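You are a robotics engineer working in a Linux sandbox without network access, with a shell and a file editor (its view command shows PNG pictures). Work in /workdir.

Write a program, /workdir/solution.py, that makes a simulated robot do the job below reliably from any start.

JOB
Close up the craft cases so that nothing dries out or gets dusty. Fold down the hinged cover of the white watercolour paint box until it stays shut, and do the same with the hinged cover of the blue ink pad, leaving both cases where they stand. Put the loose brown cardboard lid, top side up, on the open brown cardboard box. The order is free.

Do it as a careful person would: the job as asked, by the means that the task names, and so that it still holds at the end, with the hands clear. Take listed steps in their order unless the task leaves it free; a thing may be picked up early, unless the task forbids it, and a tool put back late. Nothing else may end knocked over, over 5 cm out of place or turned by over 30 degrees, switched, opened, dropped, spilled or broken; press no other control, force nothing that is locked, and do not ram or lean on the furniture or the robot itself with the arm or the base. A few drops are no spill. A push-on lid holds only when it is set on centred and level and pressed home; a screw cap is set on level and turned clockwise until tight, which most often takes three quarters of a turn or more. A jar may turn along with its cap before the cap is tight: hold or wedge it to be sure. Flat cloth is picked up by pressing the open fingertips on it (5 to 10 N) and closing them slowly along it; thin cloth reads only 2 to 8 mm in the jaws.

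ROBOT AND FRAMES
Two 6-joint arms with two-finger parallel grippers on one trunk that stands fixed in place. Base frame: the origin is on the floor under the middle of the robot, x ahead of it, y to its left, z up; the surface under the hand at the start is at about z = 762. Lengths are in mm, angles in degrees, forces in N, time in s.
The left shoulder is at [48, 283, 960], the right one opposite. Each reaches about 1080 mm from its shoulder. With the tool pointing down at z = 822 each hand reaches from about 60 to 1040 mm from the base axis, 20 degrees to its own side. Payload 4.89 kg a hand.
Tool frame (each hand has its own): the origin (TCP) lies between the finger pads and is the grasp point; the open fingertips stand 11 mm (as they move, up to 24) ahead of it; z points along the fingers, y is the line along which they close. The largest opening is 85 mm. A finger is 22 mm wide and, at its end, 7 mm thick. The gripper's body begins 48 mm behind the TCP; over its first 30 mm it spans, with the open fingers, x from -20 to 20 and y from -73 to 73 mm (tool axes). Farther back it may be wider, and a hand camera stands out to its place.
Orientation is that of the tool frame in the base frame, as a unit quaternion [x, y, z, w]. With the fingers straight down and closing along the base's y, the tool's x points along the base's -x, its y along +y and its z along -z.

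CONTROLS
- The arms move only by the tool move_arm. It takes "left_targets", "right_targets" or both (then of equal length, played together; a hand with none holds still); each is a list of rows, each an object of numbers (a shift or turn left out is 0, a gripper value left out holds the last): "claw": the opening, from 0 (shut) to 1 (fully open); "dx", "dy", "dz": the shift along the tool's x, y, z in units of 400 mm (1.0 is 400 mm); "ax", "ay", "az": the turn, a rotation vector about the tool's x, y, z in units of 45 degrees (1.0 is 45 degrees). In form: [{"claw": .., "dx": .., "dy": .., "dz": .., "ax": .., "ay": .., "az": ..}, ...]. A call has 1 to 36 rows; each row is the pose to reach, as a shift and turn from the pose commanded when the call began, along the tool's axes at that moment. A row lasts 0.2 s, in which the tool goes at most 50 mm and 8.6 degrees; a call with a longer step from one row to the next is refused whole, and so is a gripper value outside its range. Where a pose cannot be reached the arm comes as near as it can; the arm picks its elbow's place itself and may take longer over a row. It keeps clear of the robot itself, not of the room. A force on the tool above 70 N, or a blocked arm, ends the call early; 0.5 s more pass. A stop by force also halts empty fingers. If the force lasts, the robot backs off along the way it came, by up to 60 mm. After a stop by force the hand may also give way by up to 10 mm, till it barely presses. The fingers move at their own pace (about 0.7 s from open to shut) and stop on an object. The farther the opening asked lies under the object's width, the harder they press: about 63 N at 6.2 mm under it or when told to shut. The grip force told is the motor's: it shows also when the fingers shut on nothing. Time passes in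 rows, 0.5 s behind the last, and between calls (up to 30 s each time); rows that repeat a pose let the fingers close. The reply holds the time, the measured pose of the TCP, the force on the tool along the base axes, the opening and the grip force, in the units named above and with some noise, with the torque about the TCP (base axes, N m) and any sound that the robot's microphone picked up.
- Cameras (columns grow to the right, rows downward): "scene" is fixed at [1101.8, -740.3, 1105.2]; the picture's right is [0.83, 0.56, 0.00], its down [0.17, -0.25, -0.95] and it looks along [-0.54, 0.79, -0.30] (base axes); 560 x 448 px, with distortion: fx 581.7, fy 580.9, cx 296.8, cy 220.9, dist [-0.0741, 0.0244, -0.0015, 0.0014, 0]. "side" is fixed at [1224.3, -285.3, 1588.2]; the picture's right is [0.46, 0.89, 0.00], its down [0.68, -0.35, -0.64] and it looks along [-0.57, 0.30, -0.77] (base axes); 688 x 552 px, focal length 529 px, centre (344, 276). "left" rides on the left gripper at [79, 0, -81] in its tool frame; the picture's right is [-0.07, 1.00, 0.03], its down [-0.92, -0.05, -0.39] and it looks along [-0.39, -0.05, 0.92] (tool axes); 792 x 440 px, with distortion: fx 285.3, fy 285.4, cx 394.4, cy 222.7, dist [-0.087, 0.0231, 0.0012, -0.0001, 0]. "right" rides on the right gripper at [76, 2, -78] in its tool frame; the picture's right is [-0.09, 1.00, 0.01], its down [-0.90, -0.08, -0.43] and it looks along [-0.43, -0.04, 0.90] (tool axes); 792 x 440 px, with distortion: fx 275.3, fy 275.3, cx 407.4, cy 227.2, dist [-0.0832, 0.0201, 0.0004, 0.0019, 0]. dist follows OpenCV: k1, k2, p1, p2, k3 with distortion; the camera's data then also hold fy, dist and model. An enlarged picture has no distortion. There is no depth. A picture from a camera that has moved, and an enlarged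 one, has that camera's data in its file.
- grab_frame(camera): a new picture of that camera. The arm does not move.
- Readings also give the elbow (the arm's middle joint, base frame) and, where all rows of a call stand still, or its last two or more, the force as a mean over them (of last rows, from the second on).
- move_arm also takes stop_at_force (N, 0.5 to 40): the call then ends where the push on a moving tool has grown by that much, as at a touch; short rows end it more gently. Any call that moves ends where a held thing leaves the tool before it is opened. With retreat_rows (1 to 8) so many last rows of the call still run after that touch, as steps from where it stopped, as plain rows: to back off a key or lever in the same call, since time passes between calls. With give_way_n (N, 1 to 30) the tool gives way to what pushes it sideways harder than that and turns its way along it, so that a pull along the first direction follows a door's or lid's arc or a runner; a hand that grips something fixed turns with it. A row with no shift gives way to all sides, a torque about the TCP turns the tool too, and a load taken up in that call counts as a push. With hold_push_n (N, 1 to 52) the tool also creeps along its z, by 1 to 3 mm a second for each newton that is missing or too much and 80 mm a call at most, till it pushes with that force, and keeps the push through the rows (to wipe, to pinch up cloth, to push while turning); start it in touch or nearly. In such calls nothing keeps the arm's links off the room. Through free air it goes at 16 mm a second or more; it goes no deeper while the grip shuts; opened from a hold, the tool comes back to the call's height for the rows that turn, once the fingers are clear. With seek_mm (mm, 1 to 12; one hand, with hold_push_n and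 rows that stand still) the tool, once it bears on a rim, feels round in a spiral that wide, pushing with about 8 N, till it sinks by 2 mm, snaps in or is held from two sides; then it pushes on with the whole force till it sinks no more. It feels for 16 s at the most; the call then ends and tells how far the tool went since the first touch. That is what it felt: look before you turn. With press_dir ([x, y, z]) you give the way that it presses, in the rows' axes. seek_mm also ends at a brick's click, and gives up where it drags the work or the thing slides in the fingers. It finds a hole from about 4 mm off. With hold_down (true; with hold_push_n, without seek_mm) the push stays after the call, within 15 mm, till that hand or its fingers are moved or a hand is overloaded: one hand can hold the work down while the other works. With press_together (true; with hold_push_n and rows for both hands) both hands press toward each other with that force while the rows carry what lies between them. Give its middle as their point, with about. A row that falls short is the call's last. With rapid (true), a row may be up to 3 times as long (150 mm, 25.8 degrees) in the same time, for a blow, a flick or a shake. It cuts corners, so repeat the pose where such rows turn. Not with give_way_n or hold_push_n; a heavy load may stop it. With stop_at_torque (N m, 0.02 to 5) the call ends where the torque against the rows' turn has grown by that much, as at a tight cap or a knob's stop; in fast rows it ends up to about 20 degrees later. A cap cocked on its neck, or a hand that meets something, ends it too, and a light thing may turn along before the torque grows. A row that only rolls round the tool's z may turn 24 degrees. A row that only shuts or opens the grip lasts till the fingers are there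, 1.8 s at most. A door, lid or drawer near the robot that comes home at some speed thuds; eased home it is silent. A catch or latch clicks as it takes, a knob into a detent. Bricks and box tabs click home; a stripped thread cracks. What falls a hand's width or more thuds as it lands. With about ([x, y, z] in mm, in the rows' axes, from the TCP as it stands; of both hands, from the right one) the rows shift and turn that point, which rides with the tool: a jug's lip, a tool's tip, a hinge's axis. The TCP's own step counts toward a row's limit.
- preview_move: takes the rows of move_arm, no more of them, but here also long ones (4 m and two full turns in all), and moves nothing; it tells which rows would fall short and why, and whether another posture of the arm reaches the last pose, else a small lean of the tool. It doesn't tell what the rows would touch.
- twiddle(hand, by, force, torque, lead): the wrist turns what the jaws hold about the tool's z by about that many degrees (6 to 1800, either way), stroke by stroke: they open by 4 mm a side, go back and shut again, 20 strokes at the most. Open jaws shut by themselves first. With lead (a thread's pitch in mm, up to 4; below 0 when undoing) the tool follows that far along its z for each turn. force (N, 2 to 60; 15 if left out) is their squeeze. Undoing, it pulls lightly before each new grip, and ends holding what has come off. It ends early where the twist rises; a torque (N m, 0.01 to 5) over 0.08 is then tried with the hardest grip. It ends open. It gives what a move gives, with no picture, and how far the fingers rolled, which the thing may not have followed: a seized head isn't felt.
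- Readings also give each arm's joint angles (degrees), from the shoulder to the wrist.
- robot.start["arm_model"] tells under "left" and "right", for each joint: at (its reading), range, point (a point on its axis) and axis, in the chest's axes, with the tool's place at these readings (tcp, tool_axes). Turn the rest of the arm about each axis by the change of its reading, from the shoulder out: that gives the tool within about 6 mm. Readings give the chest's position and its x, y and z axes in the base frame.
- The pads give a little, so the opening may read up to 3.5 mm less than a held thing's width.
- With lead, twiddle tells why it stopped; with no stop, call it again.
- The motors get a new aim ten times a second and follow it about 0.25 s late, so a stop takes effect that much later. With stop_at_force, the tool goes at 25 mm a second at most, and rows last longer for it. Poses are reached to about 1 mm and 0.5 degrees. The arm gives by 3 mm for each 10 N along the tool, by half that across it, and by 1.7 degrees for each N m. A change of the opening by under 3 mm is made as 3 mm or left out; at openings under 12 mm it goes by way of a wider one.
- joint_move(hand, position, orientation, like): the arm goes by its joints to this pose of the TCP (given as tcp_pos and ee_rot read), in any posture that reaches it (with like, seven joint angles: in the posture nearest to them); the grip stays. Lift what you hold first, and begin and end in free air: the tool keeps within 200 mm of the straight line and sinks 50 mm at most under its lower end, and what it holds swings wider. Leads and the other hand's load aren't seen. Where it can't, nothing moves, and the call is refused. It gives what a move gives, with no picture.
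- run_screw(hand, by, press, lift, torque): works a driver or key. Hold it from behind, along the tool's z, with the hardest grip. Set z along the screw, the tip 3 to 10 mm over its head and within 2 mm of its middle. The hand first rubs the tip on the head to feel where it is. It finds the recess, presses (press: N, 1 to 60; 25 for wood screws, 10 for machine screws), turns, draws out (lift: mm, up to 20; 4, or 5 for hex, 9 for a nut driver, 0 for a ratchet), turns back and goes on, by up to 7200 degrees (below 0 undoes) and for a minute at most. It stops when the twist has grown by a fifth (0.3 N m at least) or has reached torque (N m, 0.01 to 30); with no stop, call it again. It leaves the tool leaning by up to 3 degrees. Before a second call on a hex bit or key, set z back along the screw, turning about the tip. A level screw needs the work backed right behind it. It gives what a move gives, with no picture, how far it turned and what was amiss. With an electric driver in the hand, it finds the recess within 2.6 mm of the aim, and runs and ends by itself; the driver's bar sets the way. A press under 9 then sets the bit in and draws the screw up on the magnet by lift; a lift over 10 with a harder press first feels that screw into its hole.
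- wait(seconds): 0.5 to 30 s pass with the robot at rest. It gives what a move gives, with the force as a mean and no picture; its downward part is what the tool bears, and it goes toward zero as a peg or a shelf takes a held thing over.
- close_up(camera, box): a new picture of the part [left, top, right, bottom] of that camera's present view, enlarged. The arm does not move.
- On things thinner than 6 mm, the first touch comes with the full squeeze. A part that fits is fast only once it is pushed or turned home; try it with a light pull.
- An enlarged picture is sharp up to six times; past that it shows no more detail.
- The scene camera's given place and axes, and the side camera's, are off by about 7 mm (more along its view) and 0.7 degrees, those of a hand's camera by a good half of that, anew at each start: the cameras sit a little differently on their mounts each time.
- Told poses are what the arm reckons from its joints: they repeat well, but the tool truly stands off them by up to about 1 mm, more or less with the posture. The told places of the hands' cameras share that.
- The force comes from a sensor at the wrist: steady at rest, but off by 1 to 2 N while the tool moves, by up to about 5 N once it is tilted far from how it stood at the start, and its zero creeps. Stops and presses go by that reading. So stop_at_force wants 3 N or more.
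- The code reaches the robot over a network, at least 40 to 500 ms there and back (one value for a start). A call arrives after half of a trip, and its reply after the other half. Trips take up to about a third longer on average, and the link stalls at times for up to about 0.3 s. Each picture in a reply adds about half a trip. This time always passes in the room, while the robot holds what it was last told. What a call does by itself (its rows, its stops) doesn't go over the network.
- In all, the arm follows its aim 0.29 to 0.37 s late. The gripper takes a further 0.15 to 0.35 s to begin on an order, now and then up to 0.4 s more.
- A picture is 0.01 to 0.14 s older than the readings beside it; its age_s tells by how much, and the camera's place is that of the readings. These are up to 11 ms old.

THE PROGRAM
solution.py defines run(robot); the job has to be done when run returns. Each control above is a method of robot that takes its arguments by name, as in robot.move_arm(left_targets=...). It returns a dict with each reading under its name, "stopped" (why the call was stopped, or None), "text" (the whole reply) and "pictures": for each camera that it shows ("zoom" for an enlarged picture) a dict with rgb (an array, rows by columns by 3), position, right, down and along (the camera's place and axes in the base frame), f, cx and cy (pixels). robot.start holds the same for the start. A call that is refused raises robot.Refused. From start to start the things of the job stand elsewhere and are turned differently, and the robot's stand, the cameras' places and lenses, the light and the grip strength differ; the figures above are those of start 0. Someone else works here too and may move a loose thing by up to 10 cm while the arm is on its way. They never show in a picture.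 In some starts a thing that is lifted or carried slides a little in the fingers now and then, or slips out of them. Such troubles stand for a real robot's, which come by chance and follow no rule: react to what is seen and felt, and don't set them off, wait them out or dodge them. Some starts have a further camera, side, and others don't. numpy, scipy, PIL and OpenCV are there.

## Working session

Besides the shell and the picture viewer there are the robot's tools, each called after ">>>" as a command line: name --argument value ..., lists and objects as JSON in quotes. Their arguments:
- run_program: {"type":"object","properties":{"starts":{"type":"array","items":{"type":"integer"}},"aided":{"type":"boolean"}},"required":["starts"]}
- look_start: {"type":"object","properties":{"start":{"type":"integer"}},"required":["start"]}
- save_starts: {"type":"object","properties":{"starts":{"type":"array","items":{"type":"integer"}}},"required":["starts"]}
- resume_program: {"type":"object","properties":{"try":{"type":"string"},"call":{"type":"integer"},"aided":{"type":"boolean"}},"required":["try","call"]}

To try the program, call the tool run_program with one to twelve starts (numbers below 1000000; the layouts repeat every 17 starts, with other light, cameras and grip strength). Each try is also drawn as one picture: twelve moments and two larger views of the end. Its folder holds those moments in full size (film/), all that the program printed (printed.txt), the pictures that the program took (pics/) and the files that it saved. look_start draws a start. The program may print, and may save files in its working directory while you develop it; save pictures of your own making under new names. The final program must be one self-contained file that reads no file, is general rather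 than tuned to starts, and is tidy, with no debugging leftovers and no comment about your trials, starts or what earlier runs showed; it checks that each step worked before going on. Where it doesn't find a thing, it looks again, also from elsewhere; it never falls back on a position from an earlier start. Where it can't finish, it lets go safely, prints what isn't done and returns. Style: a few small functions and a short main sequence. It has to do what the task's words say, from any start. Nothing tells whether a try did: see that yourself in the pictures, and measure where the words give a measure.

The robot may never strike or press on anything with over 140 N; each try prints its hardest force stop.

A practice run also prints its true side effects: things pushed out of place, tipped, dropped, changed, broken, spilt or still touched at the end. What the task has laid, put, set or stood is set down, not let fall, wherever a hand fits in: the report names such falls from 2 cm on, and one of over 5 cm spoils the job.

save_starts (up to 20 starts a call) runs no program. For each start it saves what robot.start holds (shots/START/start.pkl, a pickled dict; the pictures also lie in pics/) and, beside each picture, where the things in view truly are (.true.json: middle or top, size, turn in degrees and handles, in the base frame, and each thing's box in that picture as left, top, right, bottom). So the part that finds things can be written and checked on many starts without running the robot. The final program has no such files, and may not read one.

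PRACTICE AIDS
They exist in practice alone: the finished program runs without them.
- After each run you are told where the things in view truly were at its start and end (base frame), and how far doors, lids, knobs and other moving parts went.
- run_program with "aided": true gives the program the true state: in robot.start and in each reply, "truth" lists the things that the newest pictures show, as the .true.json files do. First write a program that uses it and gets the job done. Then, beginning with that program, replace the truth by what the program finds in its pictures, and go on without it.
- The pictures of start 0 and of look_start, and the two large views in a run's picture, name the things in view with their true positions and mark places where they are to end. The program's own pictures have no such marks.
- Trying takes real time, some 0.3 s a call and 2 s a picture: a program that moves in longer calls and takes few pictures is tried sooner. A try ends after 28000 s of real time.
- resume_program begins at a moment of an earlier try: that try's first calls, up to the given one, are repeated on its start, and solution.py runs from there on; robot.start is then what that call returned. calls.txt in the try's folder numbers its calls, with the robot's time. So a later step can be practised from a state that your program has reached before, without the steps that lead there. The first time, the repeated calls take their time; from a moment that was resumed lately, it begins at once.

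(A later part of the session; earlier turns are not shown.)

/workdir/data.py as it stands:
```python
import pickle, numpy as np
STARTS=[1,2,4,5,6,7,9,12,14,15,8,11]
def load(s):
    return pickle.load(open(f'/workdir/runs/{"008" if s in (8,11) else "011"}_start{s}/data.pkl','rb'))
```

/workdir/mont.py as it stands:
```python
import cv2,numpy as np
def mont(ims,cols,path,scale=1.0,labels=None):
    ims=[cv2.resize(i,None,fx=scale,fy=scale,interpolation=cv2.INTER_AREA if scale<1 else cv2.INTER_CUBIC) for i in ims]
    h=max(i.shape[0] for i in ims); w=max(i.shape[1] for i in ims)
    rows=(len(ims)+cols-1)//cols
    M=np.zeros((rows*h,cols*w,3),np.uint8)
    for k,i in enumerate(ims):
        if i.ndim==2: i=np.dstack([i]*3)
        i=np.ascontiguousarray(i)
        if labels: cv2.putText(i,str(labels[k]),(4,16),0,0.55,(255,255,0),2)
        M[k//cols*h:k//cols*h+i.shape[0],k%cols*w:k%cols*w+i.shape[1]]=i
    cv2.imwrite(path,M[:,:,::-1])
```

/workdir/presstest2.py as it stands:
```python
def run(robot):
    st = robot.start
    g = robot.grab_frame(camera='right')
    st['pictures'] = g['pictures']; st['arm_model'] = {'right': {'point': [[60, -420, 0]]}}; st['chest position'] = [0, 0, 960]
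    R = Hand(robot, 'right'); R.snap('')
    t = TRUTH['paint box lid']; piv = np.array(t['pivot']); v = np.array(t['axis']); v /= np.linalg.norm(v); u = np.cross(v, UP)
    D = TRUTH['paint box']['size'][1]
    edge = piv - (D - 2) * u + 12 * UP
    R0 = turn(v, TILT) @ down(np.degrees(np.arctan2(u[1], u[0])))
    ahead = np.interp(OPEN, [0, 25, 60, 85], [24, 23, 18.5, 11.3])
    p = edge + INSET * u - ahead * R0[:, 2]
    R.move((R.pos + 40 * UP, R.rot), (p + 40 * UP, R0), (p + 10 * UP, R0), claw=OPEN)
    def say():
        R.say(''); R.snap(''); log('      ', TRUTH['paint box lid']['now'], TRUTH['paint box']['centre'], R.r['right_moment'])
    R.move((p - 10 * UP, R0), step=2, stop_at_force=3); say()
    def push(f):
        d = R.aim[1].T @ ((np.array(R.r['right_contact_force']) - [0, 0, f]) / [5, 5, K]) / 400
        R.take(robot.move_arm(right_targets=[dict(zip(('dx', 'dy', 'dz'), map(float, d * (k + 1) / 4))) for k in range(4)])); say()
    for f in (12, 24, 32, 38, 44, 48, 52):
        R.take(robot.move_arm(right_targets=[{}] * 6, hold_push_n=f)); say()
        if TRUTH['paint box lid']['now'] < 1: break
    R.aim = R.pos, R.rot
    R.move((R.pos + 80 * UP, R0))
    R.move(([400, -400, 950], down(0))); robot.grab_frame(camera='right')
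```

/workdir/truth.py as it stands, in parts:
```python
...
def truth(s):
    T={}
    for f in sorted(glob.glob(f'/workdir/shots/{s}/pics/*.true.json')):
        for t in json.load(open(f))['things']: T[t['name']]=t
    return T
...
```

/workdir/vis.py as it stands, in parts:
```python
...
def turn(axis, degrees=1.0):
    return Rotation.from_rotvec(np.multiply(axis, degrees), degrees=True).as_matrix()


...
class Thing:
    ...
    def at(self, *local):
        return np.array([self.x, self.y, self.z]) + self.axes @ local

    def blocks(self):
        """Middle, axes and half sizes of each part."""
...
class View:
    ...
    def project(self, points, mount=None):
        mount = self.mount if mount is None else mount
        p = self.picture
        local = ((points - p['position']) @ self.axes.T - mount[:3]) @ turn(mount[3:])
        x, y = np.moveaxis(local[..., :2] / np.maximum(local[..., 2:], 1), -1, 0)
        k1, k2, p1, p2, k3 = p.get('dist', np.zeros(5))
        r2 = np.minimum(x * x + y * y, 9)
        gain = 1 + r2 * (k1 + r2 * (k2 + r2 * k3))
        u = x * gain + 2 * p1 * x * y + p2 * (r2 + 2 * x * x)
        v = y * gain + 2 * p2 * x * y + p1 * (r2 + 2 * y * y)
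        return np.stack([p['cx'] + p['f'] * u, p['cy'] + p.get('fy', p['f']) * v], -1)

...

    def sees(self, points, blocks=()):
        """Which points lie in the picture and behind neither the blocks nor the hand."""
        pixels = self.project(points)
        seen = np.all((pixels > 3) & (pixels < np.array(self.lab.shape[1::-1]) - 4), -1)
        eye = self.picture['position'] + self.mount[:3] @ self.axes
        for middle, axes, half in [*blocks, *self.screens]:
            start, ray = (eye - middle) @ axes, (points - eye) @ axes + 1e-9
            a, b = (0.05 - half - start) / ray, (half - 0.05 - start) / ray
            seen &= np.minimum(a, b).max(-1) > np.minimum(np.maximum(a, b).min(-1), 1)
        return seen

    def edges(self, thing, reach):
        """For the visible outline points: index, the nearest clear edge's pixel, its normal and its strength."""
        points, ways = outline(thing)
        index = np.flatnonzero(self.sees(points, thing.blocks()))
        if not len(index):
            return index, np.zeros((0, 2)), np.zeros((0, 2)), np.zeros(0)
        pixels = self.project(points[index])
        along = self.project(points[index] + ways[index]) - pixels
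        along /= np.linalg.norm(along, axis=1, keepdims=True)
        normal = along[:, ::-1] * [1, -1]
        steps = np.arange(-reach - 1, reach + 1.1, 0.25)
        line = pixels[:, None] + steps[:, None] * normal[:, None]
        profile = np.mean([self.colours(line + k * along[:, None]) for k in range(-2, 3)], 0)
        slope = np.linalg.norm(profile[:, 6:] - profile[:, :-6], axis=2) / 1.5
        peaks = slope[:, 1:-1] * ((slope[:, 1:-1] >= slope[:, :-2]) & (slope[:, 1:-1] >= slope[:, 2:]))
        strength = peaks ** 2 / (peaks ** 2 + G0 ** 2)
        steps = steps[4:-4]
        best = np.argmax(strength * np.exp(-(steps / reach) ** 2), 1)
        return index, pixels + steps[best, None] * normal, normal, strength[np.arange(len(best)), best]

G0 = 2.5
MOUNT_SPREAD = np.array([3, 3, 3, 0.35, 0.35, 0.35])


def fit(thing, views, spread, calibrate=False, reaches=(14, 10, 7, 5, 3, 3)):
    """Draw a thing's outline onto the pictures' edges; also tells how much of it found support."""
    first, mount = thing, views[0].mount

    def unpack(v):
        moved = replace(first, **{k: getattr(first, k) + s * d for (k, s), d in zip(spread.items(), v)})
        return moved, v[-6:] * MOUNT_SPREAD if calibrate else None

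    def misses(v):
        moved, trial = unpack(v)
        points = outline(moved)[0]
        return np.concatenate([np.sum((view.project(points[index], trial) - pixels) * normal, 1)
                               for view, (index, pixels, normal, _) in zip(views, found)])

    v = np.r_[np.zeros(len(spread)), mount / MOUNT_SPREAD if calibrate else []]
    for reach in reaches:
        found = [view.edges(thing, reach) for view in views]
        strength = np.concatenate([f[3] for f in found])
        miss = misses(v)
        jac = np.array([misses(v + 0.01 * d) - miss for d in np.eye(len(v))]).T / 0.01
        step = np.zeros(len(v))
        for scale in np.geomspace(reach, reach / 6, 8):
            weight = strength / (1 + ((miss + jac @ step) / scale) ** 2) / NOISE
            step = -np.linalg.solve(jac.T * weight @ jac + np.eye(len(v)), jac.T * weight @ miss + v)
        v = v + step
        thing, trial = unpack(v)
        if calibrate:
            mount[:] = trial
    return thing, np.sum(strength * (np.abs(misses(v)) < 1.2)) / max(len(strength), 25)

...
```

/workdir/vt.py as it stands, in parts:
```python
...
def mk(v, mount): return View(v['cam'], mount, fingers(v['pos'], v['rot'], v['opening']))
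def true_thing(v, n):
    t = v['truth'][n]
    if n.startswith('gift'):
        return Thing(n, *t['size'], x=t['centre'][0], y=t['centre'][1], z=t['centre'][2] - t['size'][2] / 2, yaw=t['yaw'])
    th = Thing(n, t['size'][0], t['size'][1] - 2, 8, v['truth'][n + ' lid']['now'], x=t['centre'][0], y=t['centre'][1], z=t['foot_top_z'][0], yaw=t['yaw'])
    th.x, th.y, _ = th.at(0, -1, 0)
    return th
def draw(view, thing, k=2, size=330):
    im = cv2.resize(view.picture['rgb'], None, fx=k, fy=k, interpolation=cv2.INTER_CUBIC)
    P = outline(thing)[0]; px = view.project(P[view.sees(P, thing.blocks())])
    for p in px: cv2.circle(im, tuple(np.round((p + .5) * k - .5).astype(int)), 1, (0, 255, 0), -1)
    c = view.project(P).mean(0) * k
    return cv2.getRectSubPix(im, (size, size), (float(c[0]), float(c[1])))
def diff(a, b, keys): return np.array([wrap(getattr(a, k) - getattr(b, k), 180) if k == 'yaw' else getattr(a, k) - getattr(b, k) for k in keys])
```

View /workdir/v/a.png

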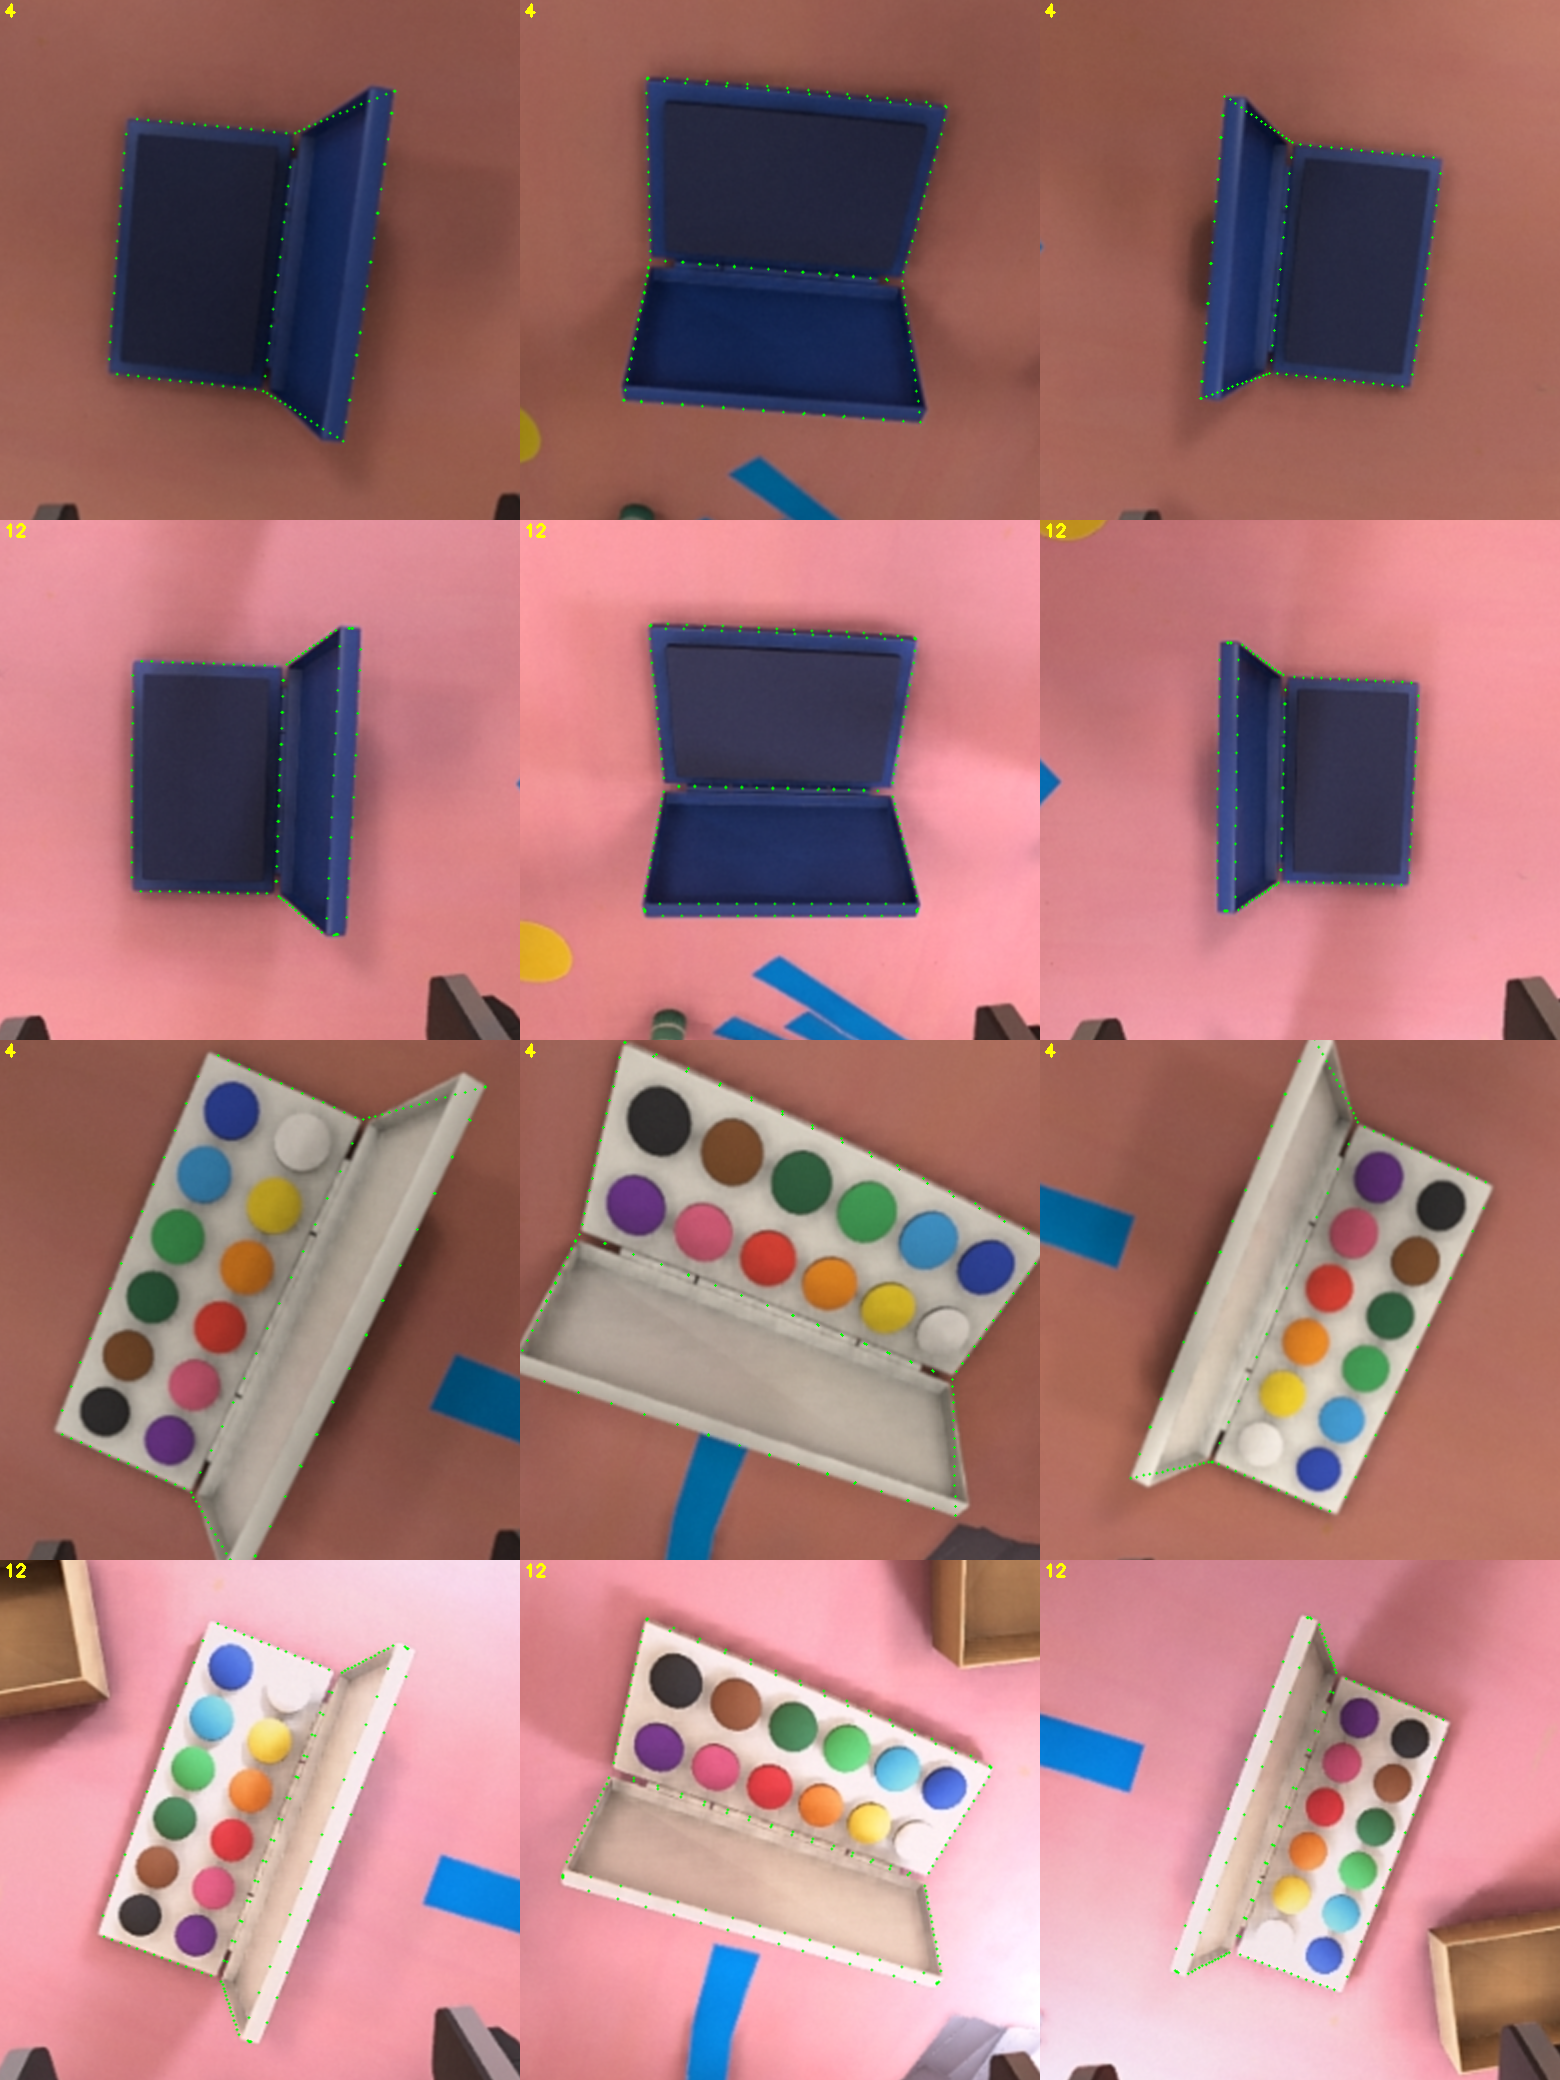

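```bash
cd /workdir && python - <<'EOF'
s=open('vis.py').read()
s=s.replace('''    def sees(self, points, blocks=()):''','''    def sees(self, points, blocks=(), depth=1):''')
s=s.replace("np.maximum(a, b).min(-1), 1)","np.maximum(a, b).min(-1), depth)")
s=s.replace("self.sees(points, thing.blocks()))","self.sees(points, thing.blocks(), 1 if reach < 3 else np.inf))")
s=s.replace("reaches=(14, 10, 7, 5, 3, 3)","reaches=(14, 10, 7, 5, 3, 2, 2)")
s=s.replace("        return np.stack([p['cx'] + p['f'] * u,","        u, v = u * (1 + mount[6] / 100), v * (1 + mount[6] / 100)\n        return np.stack([p['cx'] + p['f'] * u,").replace("turn(mount[3:])","turn(mount[3:6])").replace("0.35, 0.35])","0.35, 0.35, 1])").replace("v[-6:]","v[-7:]")
open('vis.py','w').write(s)
EOF
cat > t1.py <<'EOF'
from vt import *
import time
for n in ['ink pad','paint box','gift box','gift box lid']:
  for s in STARTS[:10]:
    D=load(s); m=np.zeros(7)
    vs=[v for v in D['views'] if v['tag'] in (n+' cal',n+' over') or (v['tag']=='pregrasp' and n=='gift box lid')]
    vs+=[v for v in D['views'] if v['tag']=='survey' and v['side']==vs[0]['side']]
    V=[mk(v,m) for v in vs]
    T=true_thing(vs[0],n)
    sp=dict(x=10,y=10,z=8,yaw=5,long=6,wide=3,cover=10,high=1,gap=2,thick=2,base=2) if T.cover else dict(x=10,y=10,z=8,yaw=5,long=4,wide=3,high=2)
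    F,q=fit(T,V,sp,True)
    print(n[-7:],s,round(q,2),diff(F,T,sp),m)
EOF
python t1.py
```

```text
ink pad 1 0.79 [-0.6 -0.3  1.9  0.2 -0.2 -1.4  1.6 -0.5 -0.8 -0.  -0.5] [-2.1  3.2  2.5 -0.2  0.2  0.   0.3]
ink pad 2 0.81 [-0.8  0.8  1.1 -0.2 -0.5 -1.5  1.5 -0.3 -0.9 -0.1 -0.6] [ 5.6 -0.9 -3.7 -0.2  0.1 -0.  -0.5]
ink pad 4 0.77 [-0.6 -0.1  1.4 -0.3 -0.6 -1.8 -0.6 -0.3  1.6 -0.2 -1.1] [-3.9  1.5  2.5 -0.2 -0.3  0.1 -0.4]
ink pad 5 0.77 [-0.6  0.9  0.4  0.4 -0.3 -0.8 -0.8 -0.7  0.9 -0.   0. ] [ 0.   2.1  2.5  0.2  0.4 -0.1 -0.2]
ink pad 6 0.82 [-0.8 -0.2  1.8  0.3 -0.4 -1.7 -0.5 -0.4  1.6 -0.2 -1.3] [ 2.   1.3  4.1  0.4 -0.4  0.3  0.2]
ink pad 7 0.84 [-1.5  0.2  1.5 -0.2 -0.2 -1.2  1.4 -0.4 -0.9 -0.1 -0.8] [-0.   2.2 -0.7 -0.   0.2  0.2 -0.3]
ink pad 9 0.79 [-1.  -0.6  1.1 -0.5 -0.4 -1.2  1.4 -0.6 -0.8 -0.  -0.6] [ 0.9  2.1 -1.5 -0.3  0.3  0.1 -0.3]
ink pad 12 0.83 [-1.3  0.3  0.6  0.4 -1.  -1.6  1.4 -0.  -0.8 -0.2 -0.5] [ 1.  -1.6 -3.2  0.1 -0.1  0.6 -0.7]
ink pad 14 0.76 [-0.6  0.   1.1  0.2 -0.1 -1.5 -0.7 -0.4  1.7 -0.2 -1.2] [-1.3  0.3 -5.5  0.2 -0.1 -0.1 -0.5]
ink pad 15 0.85 [-1.4 -0.8  0.9 -0.1 -0.2 -1.1  1.4 -0.4 -0.9 -0.1 -0.7] [-6.4  0.7  0.8 -0.4 -0.1 -0.4 -0.2]
int box 1 0.8 [-0.8 -0.5  2.   0.4  0.5 -1.   1.3 -0.3 -0.8  0.  -1.5] [-2.1  3.3  3.1 -0.2  0.1 -0.1  0.3]
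int box 2 0.85 [-0.6 -0.   1.  -0.2 -0.9 -1.6  1.5 -0.5 -0.9 -0.6 -1. ] [ 5.3 -0.1 -3.1  0.   0.2  0.  -0.3]
int box 4 0.81 [-0.7 -0.3  2.3 -0.4 -0.6 -2.1  1.1 -0.6 -0.4  0.5 -1.6] [-3.8  2.   1.   0.  -0.3  0.1  0.2]
int box 5 0.78 [-1.3  0.7  0.4  0.4 -0.  -1.1  0.7 -0.9 -0.2 -0.2 -1.3] [-0.2  2.6  1.5  0.3  0.4 -0.1  0.4]
int box 6 0.84 [-0.3 -0.4  1.9  0.2  0.1 -1.2  1.4 -0.2 -0.9  0.3 -1.4] [ 1.6  2.1  2.9  0.5 -0.4  0.3  0.4]
int box 7 0.85 [-0.2  0.2  1.7 -0.1 -0.8 -2.1  1.5 -0.4 -0.9 -0.  -1.7] [-0.3  1.9  0.  -0.   0.3  0.1  0.1]
int box 9 0.81 [-0.5 -0.3  2.1 -0.6 -0.6 -1.3  1.3 -0.7 -0.7  0.1 -1.5] [ 1.1  2.3 -1.5 -0.2  0.2  0.1 -0.2]
int box 12 0.8 [-0.8  0.3  0.7  0.4 -1.5 -1.3  0.8 -0.8 -0.1 -0.7 -1. ] [ 0.8 -1.4 -2.5  0.1 -0.1  0.5 -0.3]
int box 14 0.79 [-0.3  0.4  1.2  0.3 -0.2 -1.8  0.2 -0.9  0.4 -0.2 -1.8] [-1.5  0.7 -5.5  0.3 -0.  -0.2  0.1]
int box 15 0.87 [-0.3 -0.2  0.9 -0.   0.  -1.   1.4 -0.3 -0.8 -0.2 -1.5] [-6.3  0.9  1.  -0.3 -0.2 -0.5  0.1]
ift box 1 0.82 [ 0.7 -1.   1.2  0.5 -0.6 -0.4  0.2] [-2.9 -2.5 -1.5  0.2 -0.4  0.1 -0.2]
ift box 2 0.76 [ 0.9  0.2  0.4 -0.3 -0.6  1.3 -1.2] [ 1.9 -0.8  4.   0.2  0.1  0.   0.5]
ift box 4 0.8 [ 1.1  0.9  0.5 -0.3 -1.6  0.4  0.1] [-0.9 -1.5 -0.5 -0.2  0.3 -0.4  0.1]
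ift box 5 0.84 [ 0.5 -0.9 -1.1  0.5 -0.8 -2.2  0.2] [ 0.1 -2.  -1.2 -0.3 -0.2 -0.2 -0. ]
ift box 6 0.67 [ 1.9 -0.6 -0.1 -0.1 -1.5 -1.6 -1.1] [ 1.5  1.8 -0.6  0.3 -0.  -0.1 -0.7]
ift box 7 0.74 [ 0.6  0.1  0.2  0.4 -2.  -1.9 -0.1] [-2.5 -1.1 -0.8  0.2 -0.2 -0.4 -0.4]
ift box 9 0.79 [ 0.1  0.8 -2.1  0.4  0.2 -1.3 -0.4] [ 2.6  0.5  4.2 -0.1  0.3  0.2  0.5]
ift box 12 0.88 [ 0.3  0.2 -0.5  0.1 -1.8 -0.9  1.3] [-5.6 -2.3  1.2  0.3 -0.   0.1  0.5]
ift box 14 0.76 [ 1.5  0.4 -0.5  0.4 -2.  -0.2  0. ] [-3.2 -2.6 -0.7  0.2  0.  -0.6 -0.2]
ift box 15 0.79 [ 0.2  1.9  1.6  0.3  1.7 -1.1 -1.6] [ 3.2 -0.3  4.   0.1  0.5 -0.4  0.8]
box lid 1 0.82 [ 0.1  0.3  1.2  0.3 -0.  -0.  -0.7] [-3.1 -3.3 -3.6 -0.  -0.3  0.   0.2]
box lid 2 0.7 [-0.3  0.2  8.1  0.1 -0.1  0.1 -6.3] [ 1.8 -0.9  3.8  0.1  0.1 -0.   0.2]
box lid 4 0.8 [  0.2   0.2  11.   -0.1  -1.1  -0.3 -10. ] [-1.8 -2.4 -0.4 -0.3  0.4 -0.3  0.1]
box lid 5 0.75 [-0.   0.   3.1  0.3 -0.6 -0.3 -3.4] [-0.1 -2.4 -3.5 -0.5 -0.1 -0.1 -0.1]
box lid 6 0.68 [ 0.9 -0.4  7.   0.2 -0.8  0.4 -5.9] [ 1.4  0.9 -4.2 -0.1  0.  -0.2 -0.1]
box lid 7 0.71 [-0.4 -0.8  8.6  0.3 -0.1  0.1 -6.9] [-3.3 -2.6 -4.2 -0.3  0.  -0.4 -0.4]
box lid 9 0.75 [-0.8  0.1 10.8 -0.4 -0.3  0.1 -8.8] [ 2.5  1.6  0.7 -0.3  0.4  0.2  0.2]
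box lid 12 0.9 [ 0.2  0.   1.4 -0.2  0.1  0.1 -1. ] [-6.8 -1.4  1.6  0.4  0.2  0.1  0.1]
box lid 14 0.8 [ 0.6  0.2  1.1  0.2  0.1 -0.  -1.1] [-2.7 -1.8 -2.9  0.3 -0.2 -0.3  0. ]
box lid 15 0.75 [-0.3  1.  11.2 -0.1  0.   0.3 -7.2] [ 3.7 -0.5  2.7 -0.2  0.3 -0.2  0.3]
```

```bash
cd /workdir && cat > t2.py <<'EOF'
from vt import *
ims=[];lb=[]
for s in (5,6,7,14):
    D=load(s); m=np.zeros(7)
    for v in [v for v in D['views'] if v['tag']=='gift box cal'][2:]+[v for v in D['views'] if v['tag']=='over box'][:1]:
        V=mk(v,m); T=true_thing(v,'gift box')
        c=V.project(T.at(0,0,40)+(v['rot'][:,0]*40 if v['tag']=='over box' else 0))
        n=150 if v['tag']!='over box' else 240
        im=cv2.getRectSubPix(v['cam']['rgb'],(n,n),tuple(map(float,c)))
        ims.append(cv2.resize(im,(450,450),interpolation=cv2.INTER_CUBIC)); lb.append(str(s))
mont(ims,4,'v/a.png',1,lb)
EOF
python t2.py
```

```text
(no output)
```

View /workdir/v/a.png

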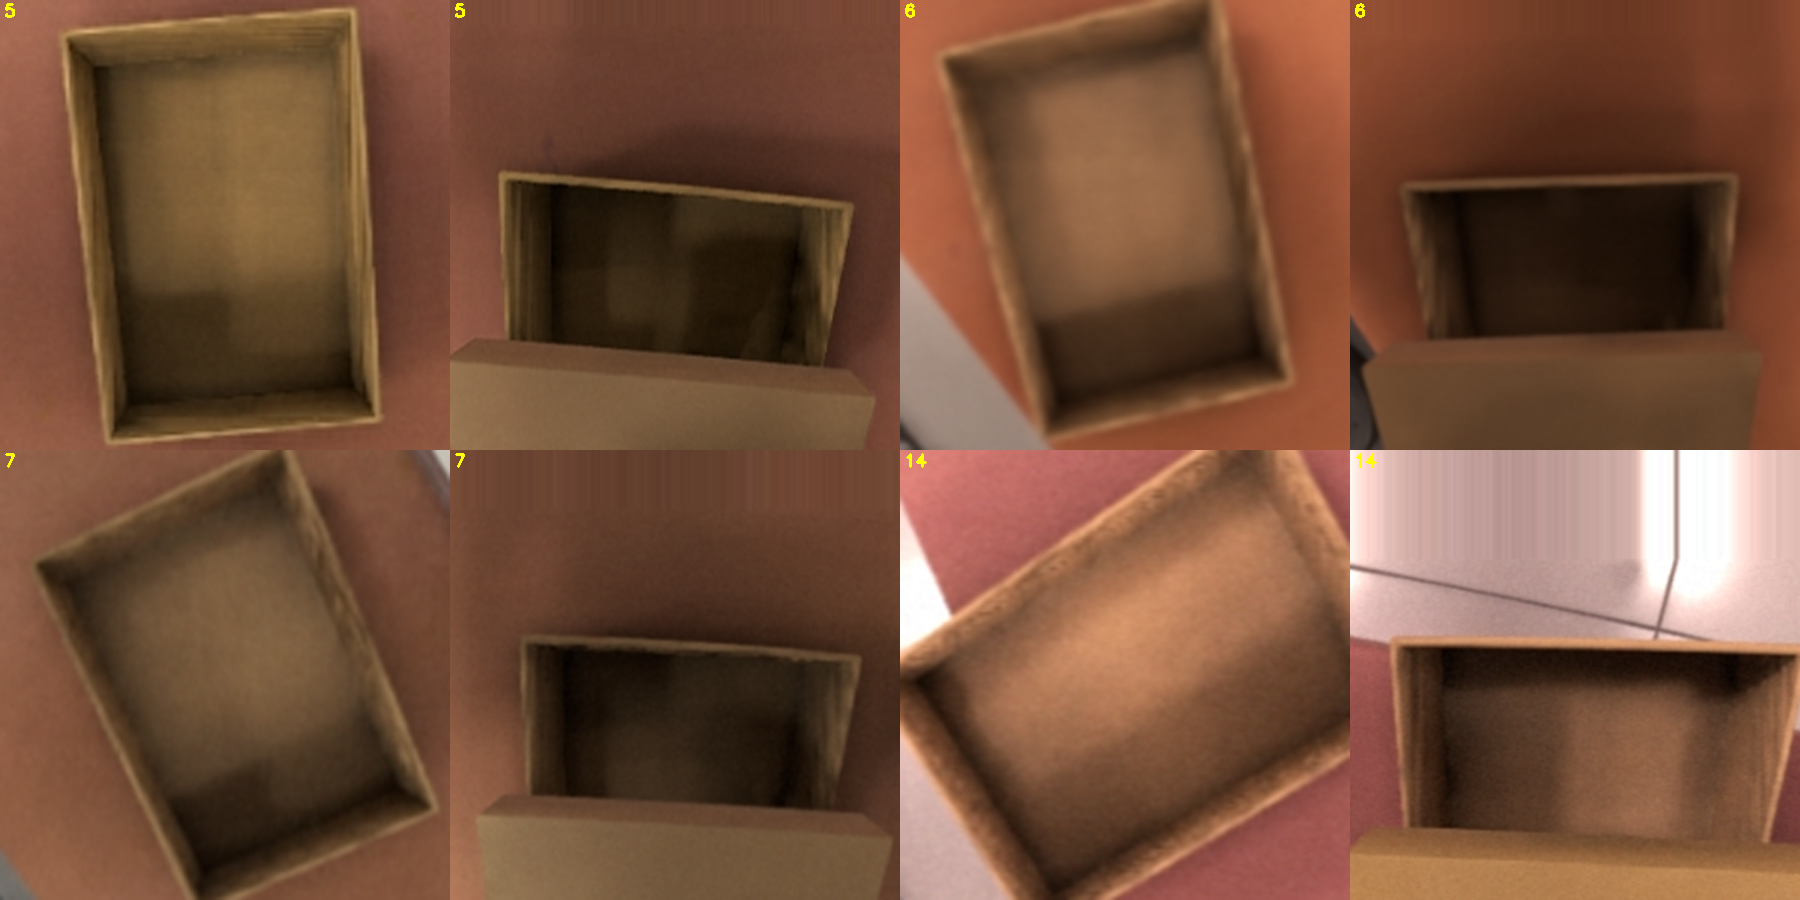

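```bash
cd /workdir && cat > vis.py <<'EOF'
from dataclasses import dataclass, replace
from itertools import product

import cv2
import numpy as np
from scipy.spatial.transform import Rotation

X, Y, UP = np.eye(3)
MOUNT_SPREAD = np.array([3, 3, 3, 0.35, 0.35, 0.35])


def turn(axis, degrees=1.0):
    return Rotation.from_rotvec(np.multiply(axis, degrees), degrees=True).as_matrix()


def wrap(angle, period=360.0):
    return (angle + period / 2) % period - period / 2


def cube_edges():
    """Points on the edges of the cube from -1 to 1, and the edges' directions."""
    edges = [(np.roll([t, a, b], axis), np.eye(3)[axis])
             for axis, a, b, t in product(range(3), (-1, 1), (-1, 1), np.linspace(-0.9, 0.9, 20)) if axis < 2 or abs(t) < 0.2]
    return map(np.array, zip(*edges))


SPOTS, WAYS = cube_edges()


@dataclass
class Thing:
    """A block standing on (x, y, z); a case also has a cover, hinged along its +y side and open by an angle."""
    name: str
    colour: str
    long: float
    wide: float
    high: float
    cover: float = None
    x: float = 0.0
    y: float = 0.0
    z: float = 0.0
    yaw: float = 0.0
    roll: float = 0.0
    pitch: float = 0.0

    @property
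    def axes(self):
        return turn(UP, self.yaw) @ turn([self.roll, self.pitch, 0])

    @property
    def top(self):
        return self.at(0, 0, self.high)

    def at(self, *local):
        return np.array([self.x, self.y, self.z]) + self.axes @ local

    def blocks(self):
        """Middle, axes and half sizes of each part."""
        half = np.array([self.long, self.wide, self.high]) / 2
        parts = [(self.at(0, 0, half[2]), self.axes, half)]
        if self.cover is not None:
            axes = self.axes @ turn(X, -self.cover)
            parts.append((self.at(0, half[1], self.high) + axes @ [0, -half[1], half[2] + 1], axes, half))
        return parts

    def outline(self):
        parts = self.blocks()
        return (np.vstack([middle + SPOTS * half @ axes.T for middle, axes, half in parts]),
                np.vstack([WAYS @ axes.T for _, axes, _ in parts]))


class View:
    """A hand camera's picture. mount corrects the camera's told place; screens are blocks that hide things."""

    def __init__(self, picture, mount, screens):
        self.picture, self.mount, self.screens = picture, mount, screens
        self.axes = np.array([picture['right'], picture['down'], picture['along']])
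        smooth = cv2.GaussianBlur(picture['rgb'].astype(np.float32) / 255, (0, 0), 0.7)
        self.lab = cv2.cvtColor(smooth, cv2.COLOR_RGB2Lab)

    def project(self, points, mount=None):
        mount, lens = self.mount if mount is None else mount, self.picture
        local = ((points - lens['position']) @ self.axes.T - mount[:3]) @ turn(mount[3:])
        x, y = np.moveaxis(local[..., :2] / np.maximum(local[..., 2:], 1), -1, 0)
        k1, k2, p1, p2, k3 = lens.get('dist', np.zeros(5))
        r2 = np.minimum(x * x + y * y, 9)
        gain = 1 + r2 * (k1 + r2 * (k2 + r2 * k3))
        u = x * gain + 2 * p1 * x * y + p2 * (r2 + 2 * x * x)
        v = y * gain + 2 * p2 * x * y + p1 * (r2 + 2 * y * y)
        return np.stack([lens['cx'] + lens['f'] * u, lens['cy'] + lens.get('fy', lens['f']) * v], -1)

    def colours(self, pixels):
        return cv2.remap(self.lab, pixels.astype(np.float32), None, cv2.INTER_LINEAR, borderMode=cv2.BORDER_REPLICATE)

    def sees(self, points, blocks=(), depth=1):
        """Which points lie in the picture with nothing on their line of sight, out to depth times their distance."""
        pixels = self.project(points)
        seen = np.all((pixels > 3) & (pixels < np.array(self.lab.shape[1::-1]) - 4), -1)
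        eye = self.picture['position'] + self.mount[:3] @ self.axes
        for middle, axes, half in [*blocks, *self.screens]:
            start, ray = (eye - middle) @ axes, (points - eye) @ axes + 1e-9
            a, b = (0.05 - half - start) / ray, (half - 0.05 - start) / ray
            seen &= np.minimum(a, b).max(-1) > np.minimum(np.maximum(a, b).min(-1), depth)
        return seen

    def edges(self, thing, reach):
        """For each usable outline point: its index, the best edge pixel within reach, the normal and the strength."""
        points, ways = thing.outline()
        usable = self.sees(points, thing.blocks(), np.inf) & (thing.cover is not None)
        usable[-len(SPOTS):] |= self.sees(points[-len(SPOTS):], thing.blocks()) & (SPOTS[:, 2] == 1)
        index = np.flatnonzero(usable)
        pixels = self.project(points[index])
        if not len(index):
            return index, pixels, pixels, np.zeros(0)
        along = self.project(points[index] + ways[index]) - pixels
        along /= np.linalg.norm(along, axis=1, keepdims=True)
        normal = along[:, ::-1] * [1, -1]
        normal *= np.sign(np.sum(normal * (pixels - self.project(points.mean(0))), 1, keepdims=True))
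        steps = np.arange(-reach - 1, reach + 1.1, 0.25) + OUT
        line = pixels[:, None] + steps[:, None] * normal[:, None]
        profile = np.mean([self.colours(line + k * along[:, None]) for k in range(-2, 3)], 0)
        slope = np.linalg.norm((profile[:, 6:] - profile[:, :-6]) * LAB, axis=2) / 1.5
        peaks = slope[:, 1:-1] * (slope[:, 1:-1] >= np.maximum(slope[:, :-2], slope[:, 2:]))
        strength, steps = peaks ** 2 / (peaks ** 2 + G0 ** 2), steps[4:-4]
        best = np.argmax(strength * np.exp(-((steps - OUT) / reach) ** 2), 1)
        return index, pixels + steps[best, None] * normal, normal, strength[np.arange(len(best)), best]

G0 = 2.0
OUT = 1.0
LAB = [0.7, 1, 1]
NOISE = 3.0


def fit(thing, views, calibrate=False, reaches=(14, 10, 7, 5, 4, 3), **spread):
    """Draw the outline onto the pictures' edges by changing the named values; also tell its support, 0 to 1."""
    first, mount = thing, views[0].mount

    def unpack(v):
        moved = replace(first, **{key: getattr(first, key) + s * d for (key, s), d in zip(spread.items(), v)})
        return moved, v[-6:] * MOUNT_SPREAD if calibrate else mount

    def misses(v):
        moved, trial = unpack(v)
        points = moved.outline()[0]
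        return np.concatenate([np.sum((view.project(points[index], trial) - pixels) * normal, 1)
                               for view, (index, pixels, normal, _) in zip(views, found)])

    v = np.r_[np.zeros(len(spread)), mount / MOUNT_SPREAD if calibrate else []]
    for reach in reaches:
        found = [view.edges(thing, reach) for view in views]
        strength = np.concatenate([edges[3] for edges in found])
        miss, step = misses(v), np.zeros(len(v))
        slopes = np.array([misses(v + 0.01 * d) - miss for d in np.eye(len(v))]) / 0.01
        for scale in np.geomspace(reach, reach / 4, 6):
            weighted = slopes * strength / (1 + ((miss + step @ slopes) / scale) ** 2) / NOISE
            step = -np.linalg.solve(weighted @ slopes.T + np.eye(len(v)), weighted @ miss + v)
        v = v + step
        thing, mount[:] = unpack(v)
    return thing, np.sum(strength * (np.abs(misses(v)) < 1.5)) / max(len(strength), 25)


def has_colour(lab, colour):
    light, a, b = np.moveaxis(lab, -1, 0)
    if colour == 'blue':
        return (b < -4) & (a > -0.1 * b - 3) & (light < 60)
    if colour == 'white':
        return (np.hypot(a, b) < 22) & (light > 45)
    return (b > 4) & (b > 0.9 * a) & (a > -12)


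def spot(thing, views, centre, span, count=4):
    """The likeliest places of a rectangle like the thing's top within span of centre, in pictures seen as from above."""
    cell, n = 2.0, int(span / 2.0) + 50
    grid = np.stack(np.meshgrid(np.arange(-n, n + 1), np.arange(-n, n + 1), 0), -1)[:, :, 0] * cell
    plane = grid + [*centre[:2], thing.z + thing.high]
    maps = [np.dstack([lab := view.colours(view.project(plane)), has_colour(lab, thing.colour), view.sees(plane)]).astype(np.float32)
            for view in views]
    half = np.round(np.array([thing.long, thing.wide]) / 2 / cell).astype(int)
    yaws, scores = np.arange(-180, 0, 5), []
    for yaw in yaws:
        warp = cv2.getRotationMatrix2D((n, n), float(yaw), 1)
        total, votes = 0, 0.15
        for flat in maps:
            lab, flags = (cv2.warpAffine(part, warp, flat.shape[:2]) for part in (flat[..., :3].copy(), flat[..., 3:].copy()))
            coloured, seen = cv2.split(cv2.blur(flags, tuple(2 * half)))
            slope = [np.linalg.norm(cv2.Sobel(lab, -1, 1 - k, k, ksize=3), axis=2) / 8 for k in (0, 1)]
            score = np.minimum(coloured / 0.3, 1) * 0.7 + 0.3
            for k in (0, 1):
                clear = np.maximum(slope[k] - 2 * slope[1 - k], 0)
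                side = cv2.blur(cv2.dilate(clear / (clear + 2), np.ones((3, 3))), (1, 2 * half[1]) if k == 0 else (2 * half[0], 1))
                side = np.maximum(side, 0.9 * cv2.dilate(side, np.ones((5, 5))))
                score = score * (np.roll(side, half[k], 1 - k) * np.roll(side, -half[k], 1 - k)).clip(0) ** 0.25
            total, votes = total + score * (seen > 0.97), votes + (seen > 0.97)
        scores.append(cv2.warpAffine((total / votes).astype(np.float32), warp, flat.shape[:2], flags=cv2.WARP_INVERSE_MAP))
    best, places = np.max(scores, 0) * (np.linalg.norm(grid, axis=2) < span), []
    for _ in range(count):
        row, column = np.unravel_index(best.argmax(), best.shape)
        x, y, _ = plane[row, column]
        places.append((best[row, column], replace(thing, x=x, y=y, yaw=yaws[np.argmax([s[row, column] for s in scores])])))
        cv2.circle(best, (int(column), int(row)), 20, 0, -1)
    return places
EOF
python - <<'EOF'
s=open('/workdir/vt.py').read()
s=s.replace("Thing(n, *t['size']","Thing(n, 'brown', *t['size']").replace("Thing(n, t['size'][0], t['size'][1] - 2, 8,","Thing(n, 'blue' if n=='ink pad' else 'white', t['size'][0], t['size'][1] - 3, 8,").replace("th.at(0, -1, 0)","th.at(0, -1.5, 0)").replace("outline(thing)","thing.outline()")
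s+='''
NOM={'ink pad':Thing('ink pad','blue',110,71,8,100),'paint box':Thing('paint box','white',164,66,8,100),'gift box':Thing('gift box','brown',100,70,40),'gift box lid':Thing('gift box lid','brown',108,78,16)}
'''
open('/workdir/vt.py','w').write(s)
EOF
cat > t3.py <<'EOF'
from vt import *
import time
for s in STARTS:
  D=load(s)
  for n in NOM:
    m=np.zeros(6); side='left' if 'gift' in n else 'right'
    vs=[v for v in D['views'] if v['tag']=='survey' and v['side']==side]
    V=[mk(v,m) for v in vs]
    T=true_thing(D['views'][3],n)
    t0=time.time()
    P=spot(replace(NOM[n],z=762 if side=='right' else T.z),V,(720,260) if side=='left' else (780,-150),450 if side=='left' else 380,3)
    print(s,n[-7:],[(round(float(q),2),int(np.hypot(p.x-T.x,p.y-T.y)),int(wrap(p.yaw-T.yaw,180))) for q,p in P],round(time.time()-t0,1))
EOF
python t3.py
```

```text
1 ink pad [(0.65, 4, 0), (0.33, 83, -90), (0.21, 36, 15)] 1.7
1 int box [(0.66, 9, 0), (0.51, 252, 0), (0.45, 308, 0)] 1.5
1 ift box [(0.7, 226, -5), (0.69, 8, 0), (0.42, 360, 40)] 2.0
1 box lid [(0.74, 7, -2), (0.54, 219, 3), (0.42, 622, -47)] 2.1
2 ink pad [(0.64, 6, -5), (0.38, 61, 15), (0.29, 100, 85)] 1.6
2 int box [(0.66, 7, 0), (0.45, 277, 0), (0.43, 60, 0)] 1.6
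2 ift box [(0.68, 8, -3), (0.66, 326, -88), (0.39, 130, 87)] 2.3
2 box lid [(0.75, 4, 0), (0.54, 344, 85), (0.42, 390, 85)] 2.3
4 ink pad [(0.65, 11, 1), (0.53, 62, 6), (0.27, 30, -89)] 1.6
4 int box [(0.7, 8, 1), (0.44, 269, 1), (0.43, 228, 1)] 1.6
4 ift box [(0.65, 3, 0), (0.48, 165, -10), (0.43, 204, 70)] 2.1
4 box lid [(0.72, 3, 1), (0.52, 175, 11), (0.46, 414, 81)] 2.0
5 ink pad [(0.65, 4, -1), (0.53, 67, 4), (0.26, 521, 84)] 1.5
5 int box [(0.65, 2, -1), (0.44, 57, -1), (0.33, 299, -1)] 1.5
5 ift box [(0.68, 2, 3), (0.54, 220, -82), (0.49, 300, -82)] 2.0
5 box lid [(0.75, 1, 2), (0.6, 242, 82), (0.47, 539, -3)] 2.0
6 ink pad [(0.72, 3, -2), (0.45, 73, 13), (0.23, 41, 88)] 1.5
6 int box [(0.66, 9, -2), (0.42, 520, 3), (0.41, 65, -87)] 1.5
6 ift box [(0.62, 5, 0), (0.45, 365, -65), (0.43, 162, 25)] 2.0
6 box lid [(0.65, 4, 1), (0.52, 394, 66), (0.44, 406, 86)] 2.0
7 ink pad [(0.68, 8, -2), (0.53, 74, -7), (0.22, 31, 88)] 1.4
7 int box [(0.69, 10, -2), (0.42, 571, 3), (0.38, 69, 88)] 1.5
7 ift box [(0.61, 8, 3), (0.5, 289, 33), (0.42, 128, -82)] 2.0
7 box lid [(0.73, 5, 2), (0.53, 306, -33), (0.43, 332, 67)] 2.0
9 ink pad [(0.66, 5, -1), (0.55, 53, -1), (0.3, 210, -36)] 1.5
9 int box [(0.68, 9, -1), (0.43, 52, -1), (0.42, 246, -1)] 1.5
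9 ift box [(0.7, 6, 1), (0.52, 320, 16), (0.49, 261, -74)] 2.0
9 box lid [(0.77, 7, -2), (0.55, 334, -17), (0.47, 586, 88)] 2.0
12 ink pad [(0.66, 3, 3), (0.55, 58, 3), (0.27, 240, -42)] 1.5
12 int box [(0.59, 3, 3), (0.47, 234, 3), (0.4, 53, 3)] 1.5
12 ift box [(0.74, 5, -2), (0.65, 263, -57), (0.39, 129, 63)] 2.0
12 box lid [(0.77, 7, -2), (0.55, 255, 53), (0.43, 244, -62)] 1.9
14 ink pad [(0.62, 4, 1), (0.42, 63, -4), (0.21, 38, -89)] 1.5
14 int box [(0.61, 7, 1), (0.53, 560, 6), (0.42, 240, 1)] 1.6
14 ift box [(0.75, 371, 51), (0.48, 240, 76), (0.38, 221, -9)] 2.1
14 box lid [(0.73, 7, 2), (0.48, 516, -63), (0.47, 588, -63)] 2.0
15 ink pad [(0.68, 8, -2), (0.55, 60, 3), (0.33, 523, 83)] 1.5
15 int box [(0.67, 9, -2), (0.42, 58, 3), (0.39, 315, 3)] 1.5
15 ift box [(0.65, 350, -33), (0.65, 6, -3), (0.39, 191, -33)] 2.1
15 box lid [(0.7, 4, 0), (0.54, 376, 35), (0.42, 539, 0)] 2.0
8 ink pad [(0.66, 12, -5), (0.36, 63, -5), (0.32, 208, -35)] 1.4
8 int box [(0.65, 15, 0), (0.45, 321, -5), (0.43, 277, 0)] 1.4
8 ift box [(0.75, 5, -2), (0.67, 115, 23), (0.42, 425, -87)] 1.9
8 box lid [(0.74, 2, 2), (0.6, 108, -23), (0.43, 294, 67)] 1.8
11 ink pad [(0.64, 6, -1), (0.43, 76, 89), (0.29, 37, 89)] 1.4
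11 int box [(0.7, 9, -1), (0.49, 88, 4), (0.47, 69, 89)] 1.3
11 ift box [(0.67, 1, -2), (0.49, 229, 43), (0.34, 203, 33)] 1.9
11 box lid [(0.75, 2, -3), (0.6, 231, -48), (0.3, 411, -13)] 1.8
```

```bash
cd /workdir && cat truth.py; python - <<'EOF'
from truth import *
import numpy as np
for s in range(17):
    T=truth(s); st=start(s)
    T=T if isinstance(T,dict) else {t['name']:t for t in T}
    g=lambda n:(T[n][0] if isinstance(T[n],list) else T[n]) if n in T else None
    f=lambda n: [int(v) for v in g(n)['centre']] if g(n) else None
    print(s,'head',f('lamp head'),'lamp',f('work lamp'),g('work lamp') and g('work lamp')['size'],'lid',f('gift box lid')[:2],'box',f('gift box')[:2],'paint',f('paint box')[:2],'L',np.int32(st['left_tcp_pos']),'R',np.int32(st['right_tcp_pos']))
EOF
```

```text
import json,glob,pickle
def truth(s):
    T={}
    for f in sorted(glob.glob(f'/workdir/shots/{s}/pics/*.true.json')):
        for t in json.load(open(f))['things']: T[t['name']]=t
    return T
def start(s): return pickle.load(open(f'/workdir/shots/{s}/start.pkl','rb'))
0 head None lamp None None lid [810, 427] box [818, 57] paint [806, -115] L [ 646  234 1033] R [ 613 -380 1071]
1 head None lamp None None lid [810, 596] box [714, 382] paint [803, -3] L [ 537  294 1085] R [ 555 -269 1032]
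2 head None lamp None None lid [704, 306] box [647, -20] paint [783, -30] L [ 527  190 1069] R [ 574 -350 1026]
3 head None lamp None None lid [804, 513] box [634, 218] paint [785, -96] L [ 544  133 1040] R [ 524 -290 1020]
4 head None lamp None None lid [802, 303] box [780, 129] paint [772, -83] L [ 630  146 1067] R [ 517 -324 1068]
5 head None lamp None None lid [631, 419] box [741, 208] paint [744, -76] L [ 641  232 1057] R [ 607 -258 1009]
6 head None lamp None None lid [744, 450] box [609, 86] paint [753, 11] L [ 667  275 1015] R [ 568 -230 1038]
7 head None lamp None None lid [586, 379] box [639, 82] paint [754, 51] L [563 274 986] R [ 702 -256  976]
8 head None lamp None None lid [814, 330] box [749, 430] paint [819, 8] L [ 619  293 1006] R [ 527 -188  997]
9 head None lamp None None lid [733, 422] box [804, 106] paint [748, -134] L [ 548  115 1068] R [ 634 -469  982]
10 head None lamp None None lid [721, 344] box [735, 178] paint [772, -104] L [ 550  105 1000] R [ 666 -449 1002]
11 head None lamp None None lid [690, 427] box [677, 197] paint [821, 2] L [ 693  246 1028] R [ 693 -247  976]
12 head None lamp None None lid [699, 158] box [612, -79] paint [738, -119] L [ 557   55 1061] R [ 562 -380 1031]
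13 head None lamp None None lid [749, 541] box [751, 304] paint [803, -27] L [ 527  189 1060] R [ 577 -190 1045]
14 head None lamp None None lid [640, 603] box [551, 238] paint [729, 51] L [ 605  367 1023] R [ 520 -208 1022]
15 head None lamp None None lid [793, 414] box [665, 72] paint [757, -93] L [ 594  191 1063] R [ 498 -324 1072]
16 head None lamp None None lid [768, 294] box [715, 80] paint [716, -117] L [ 557   64 1084] R [ 492 -358 1043]
```

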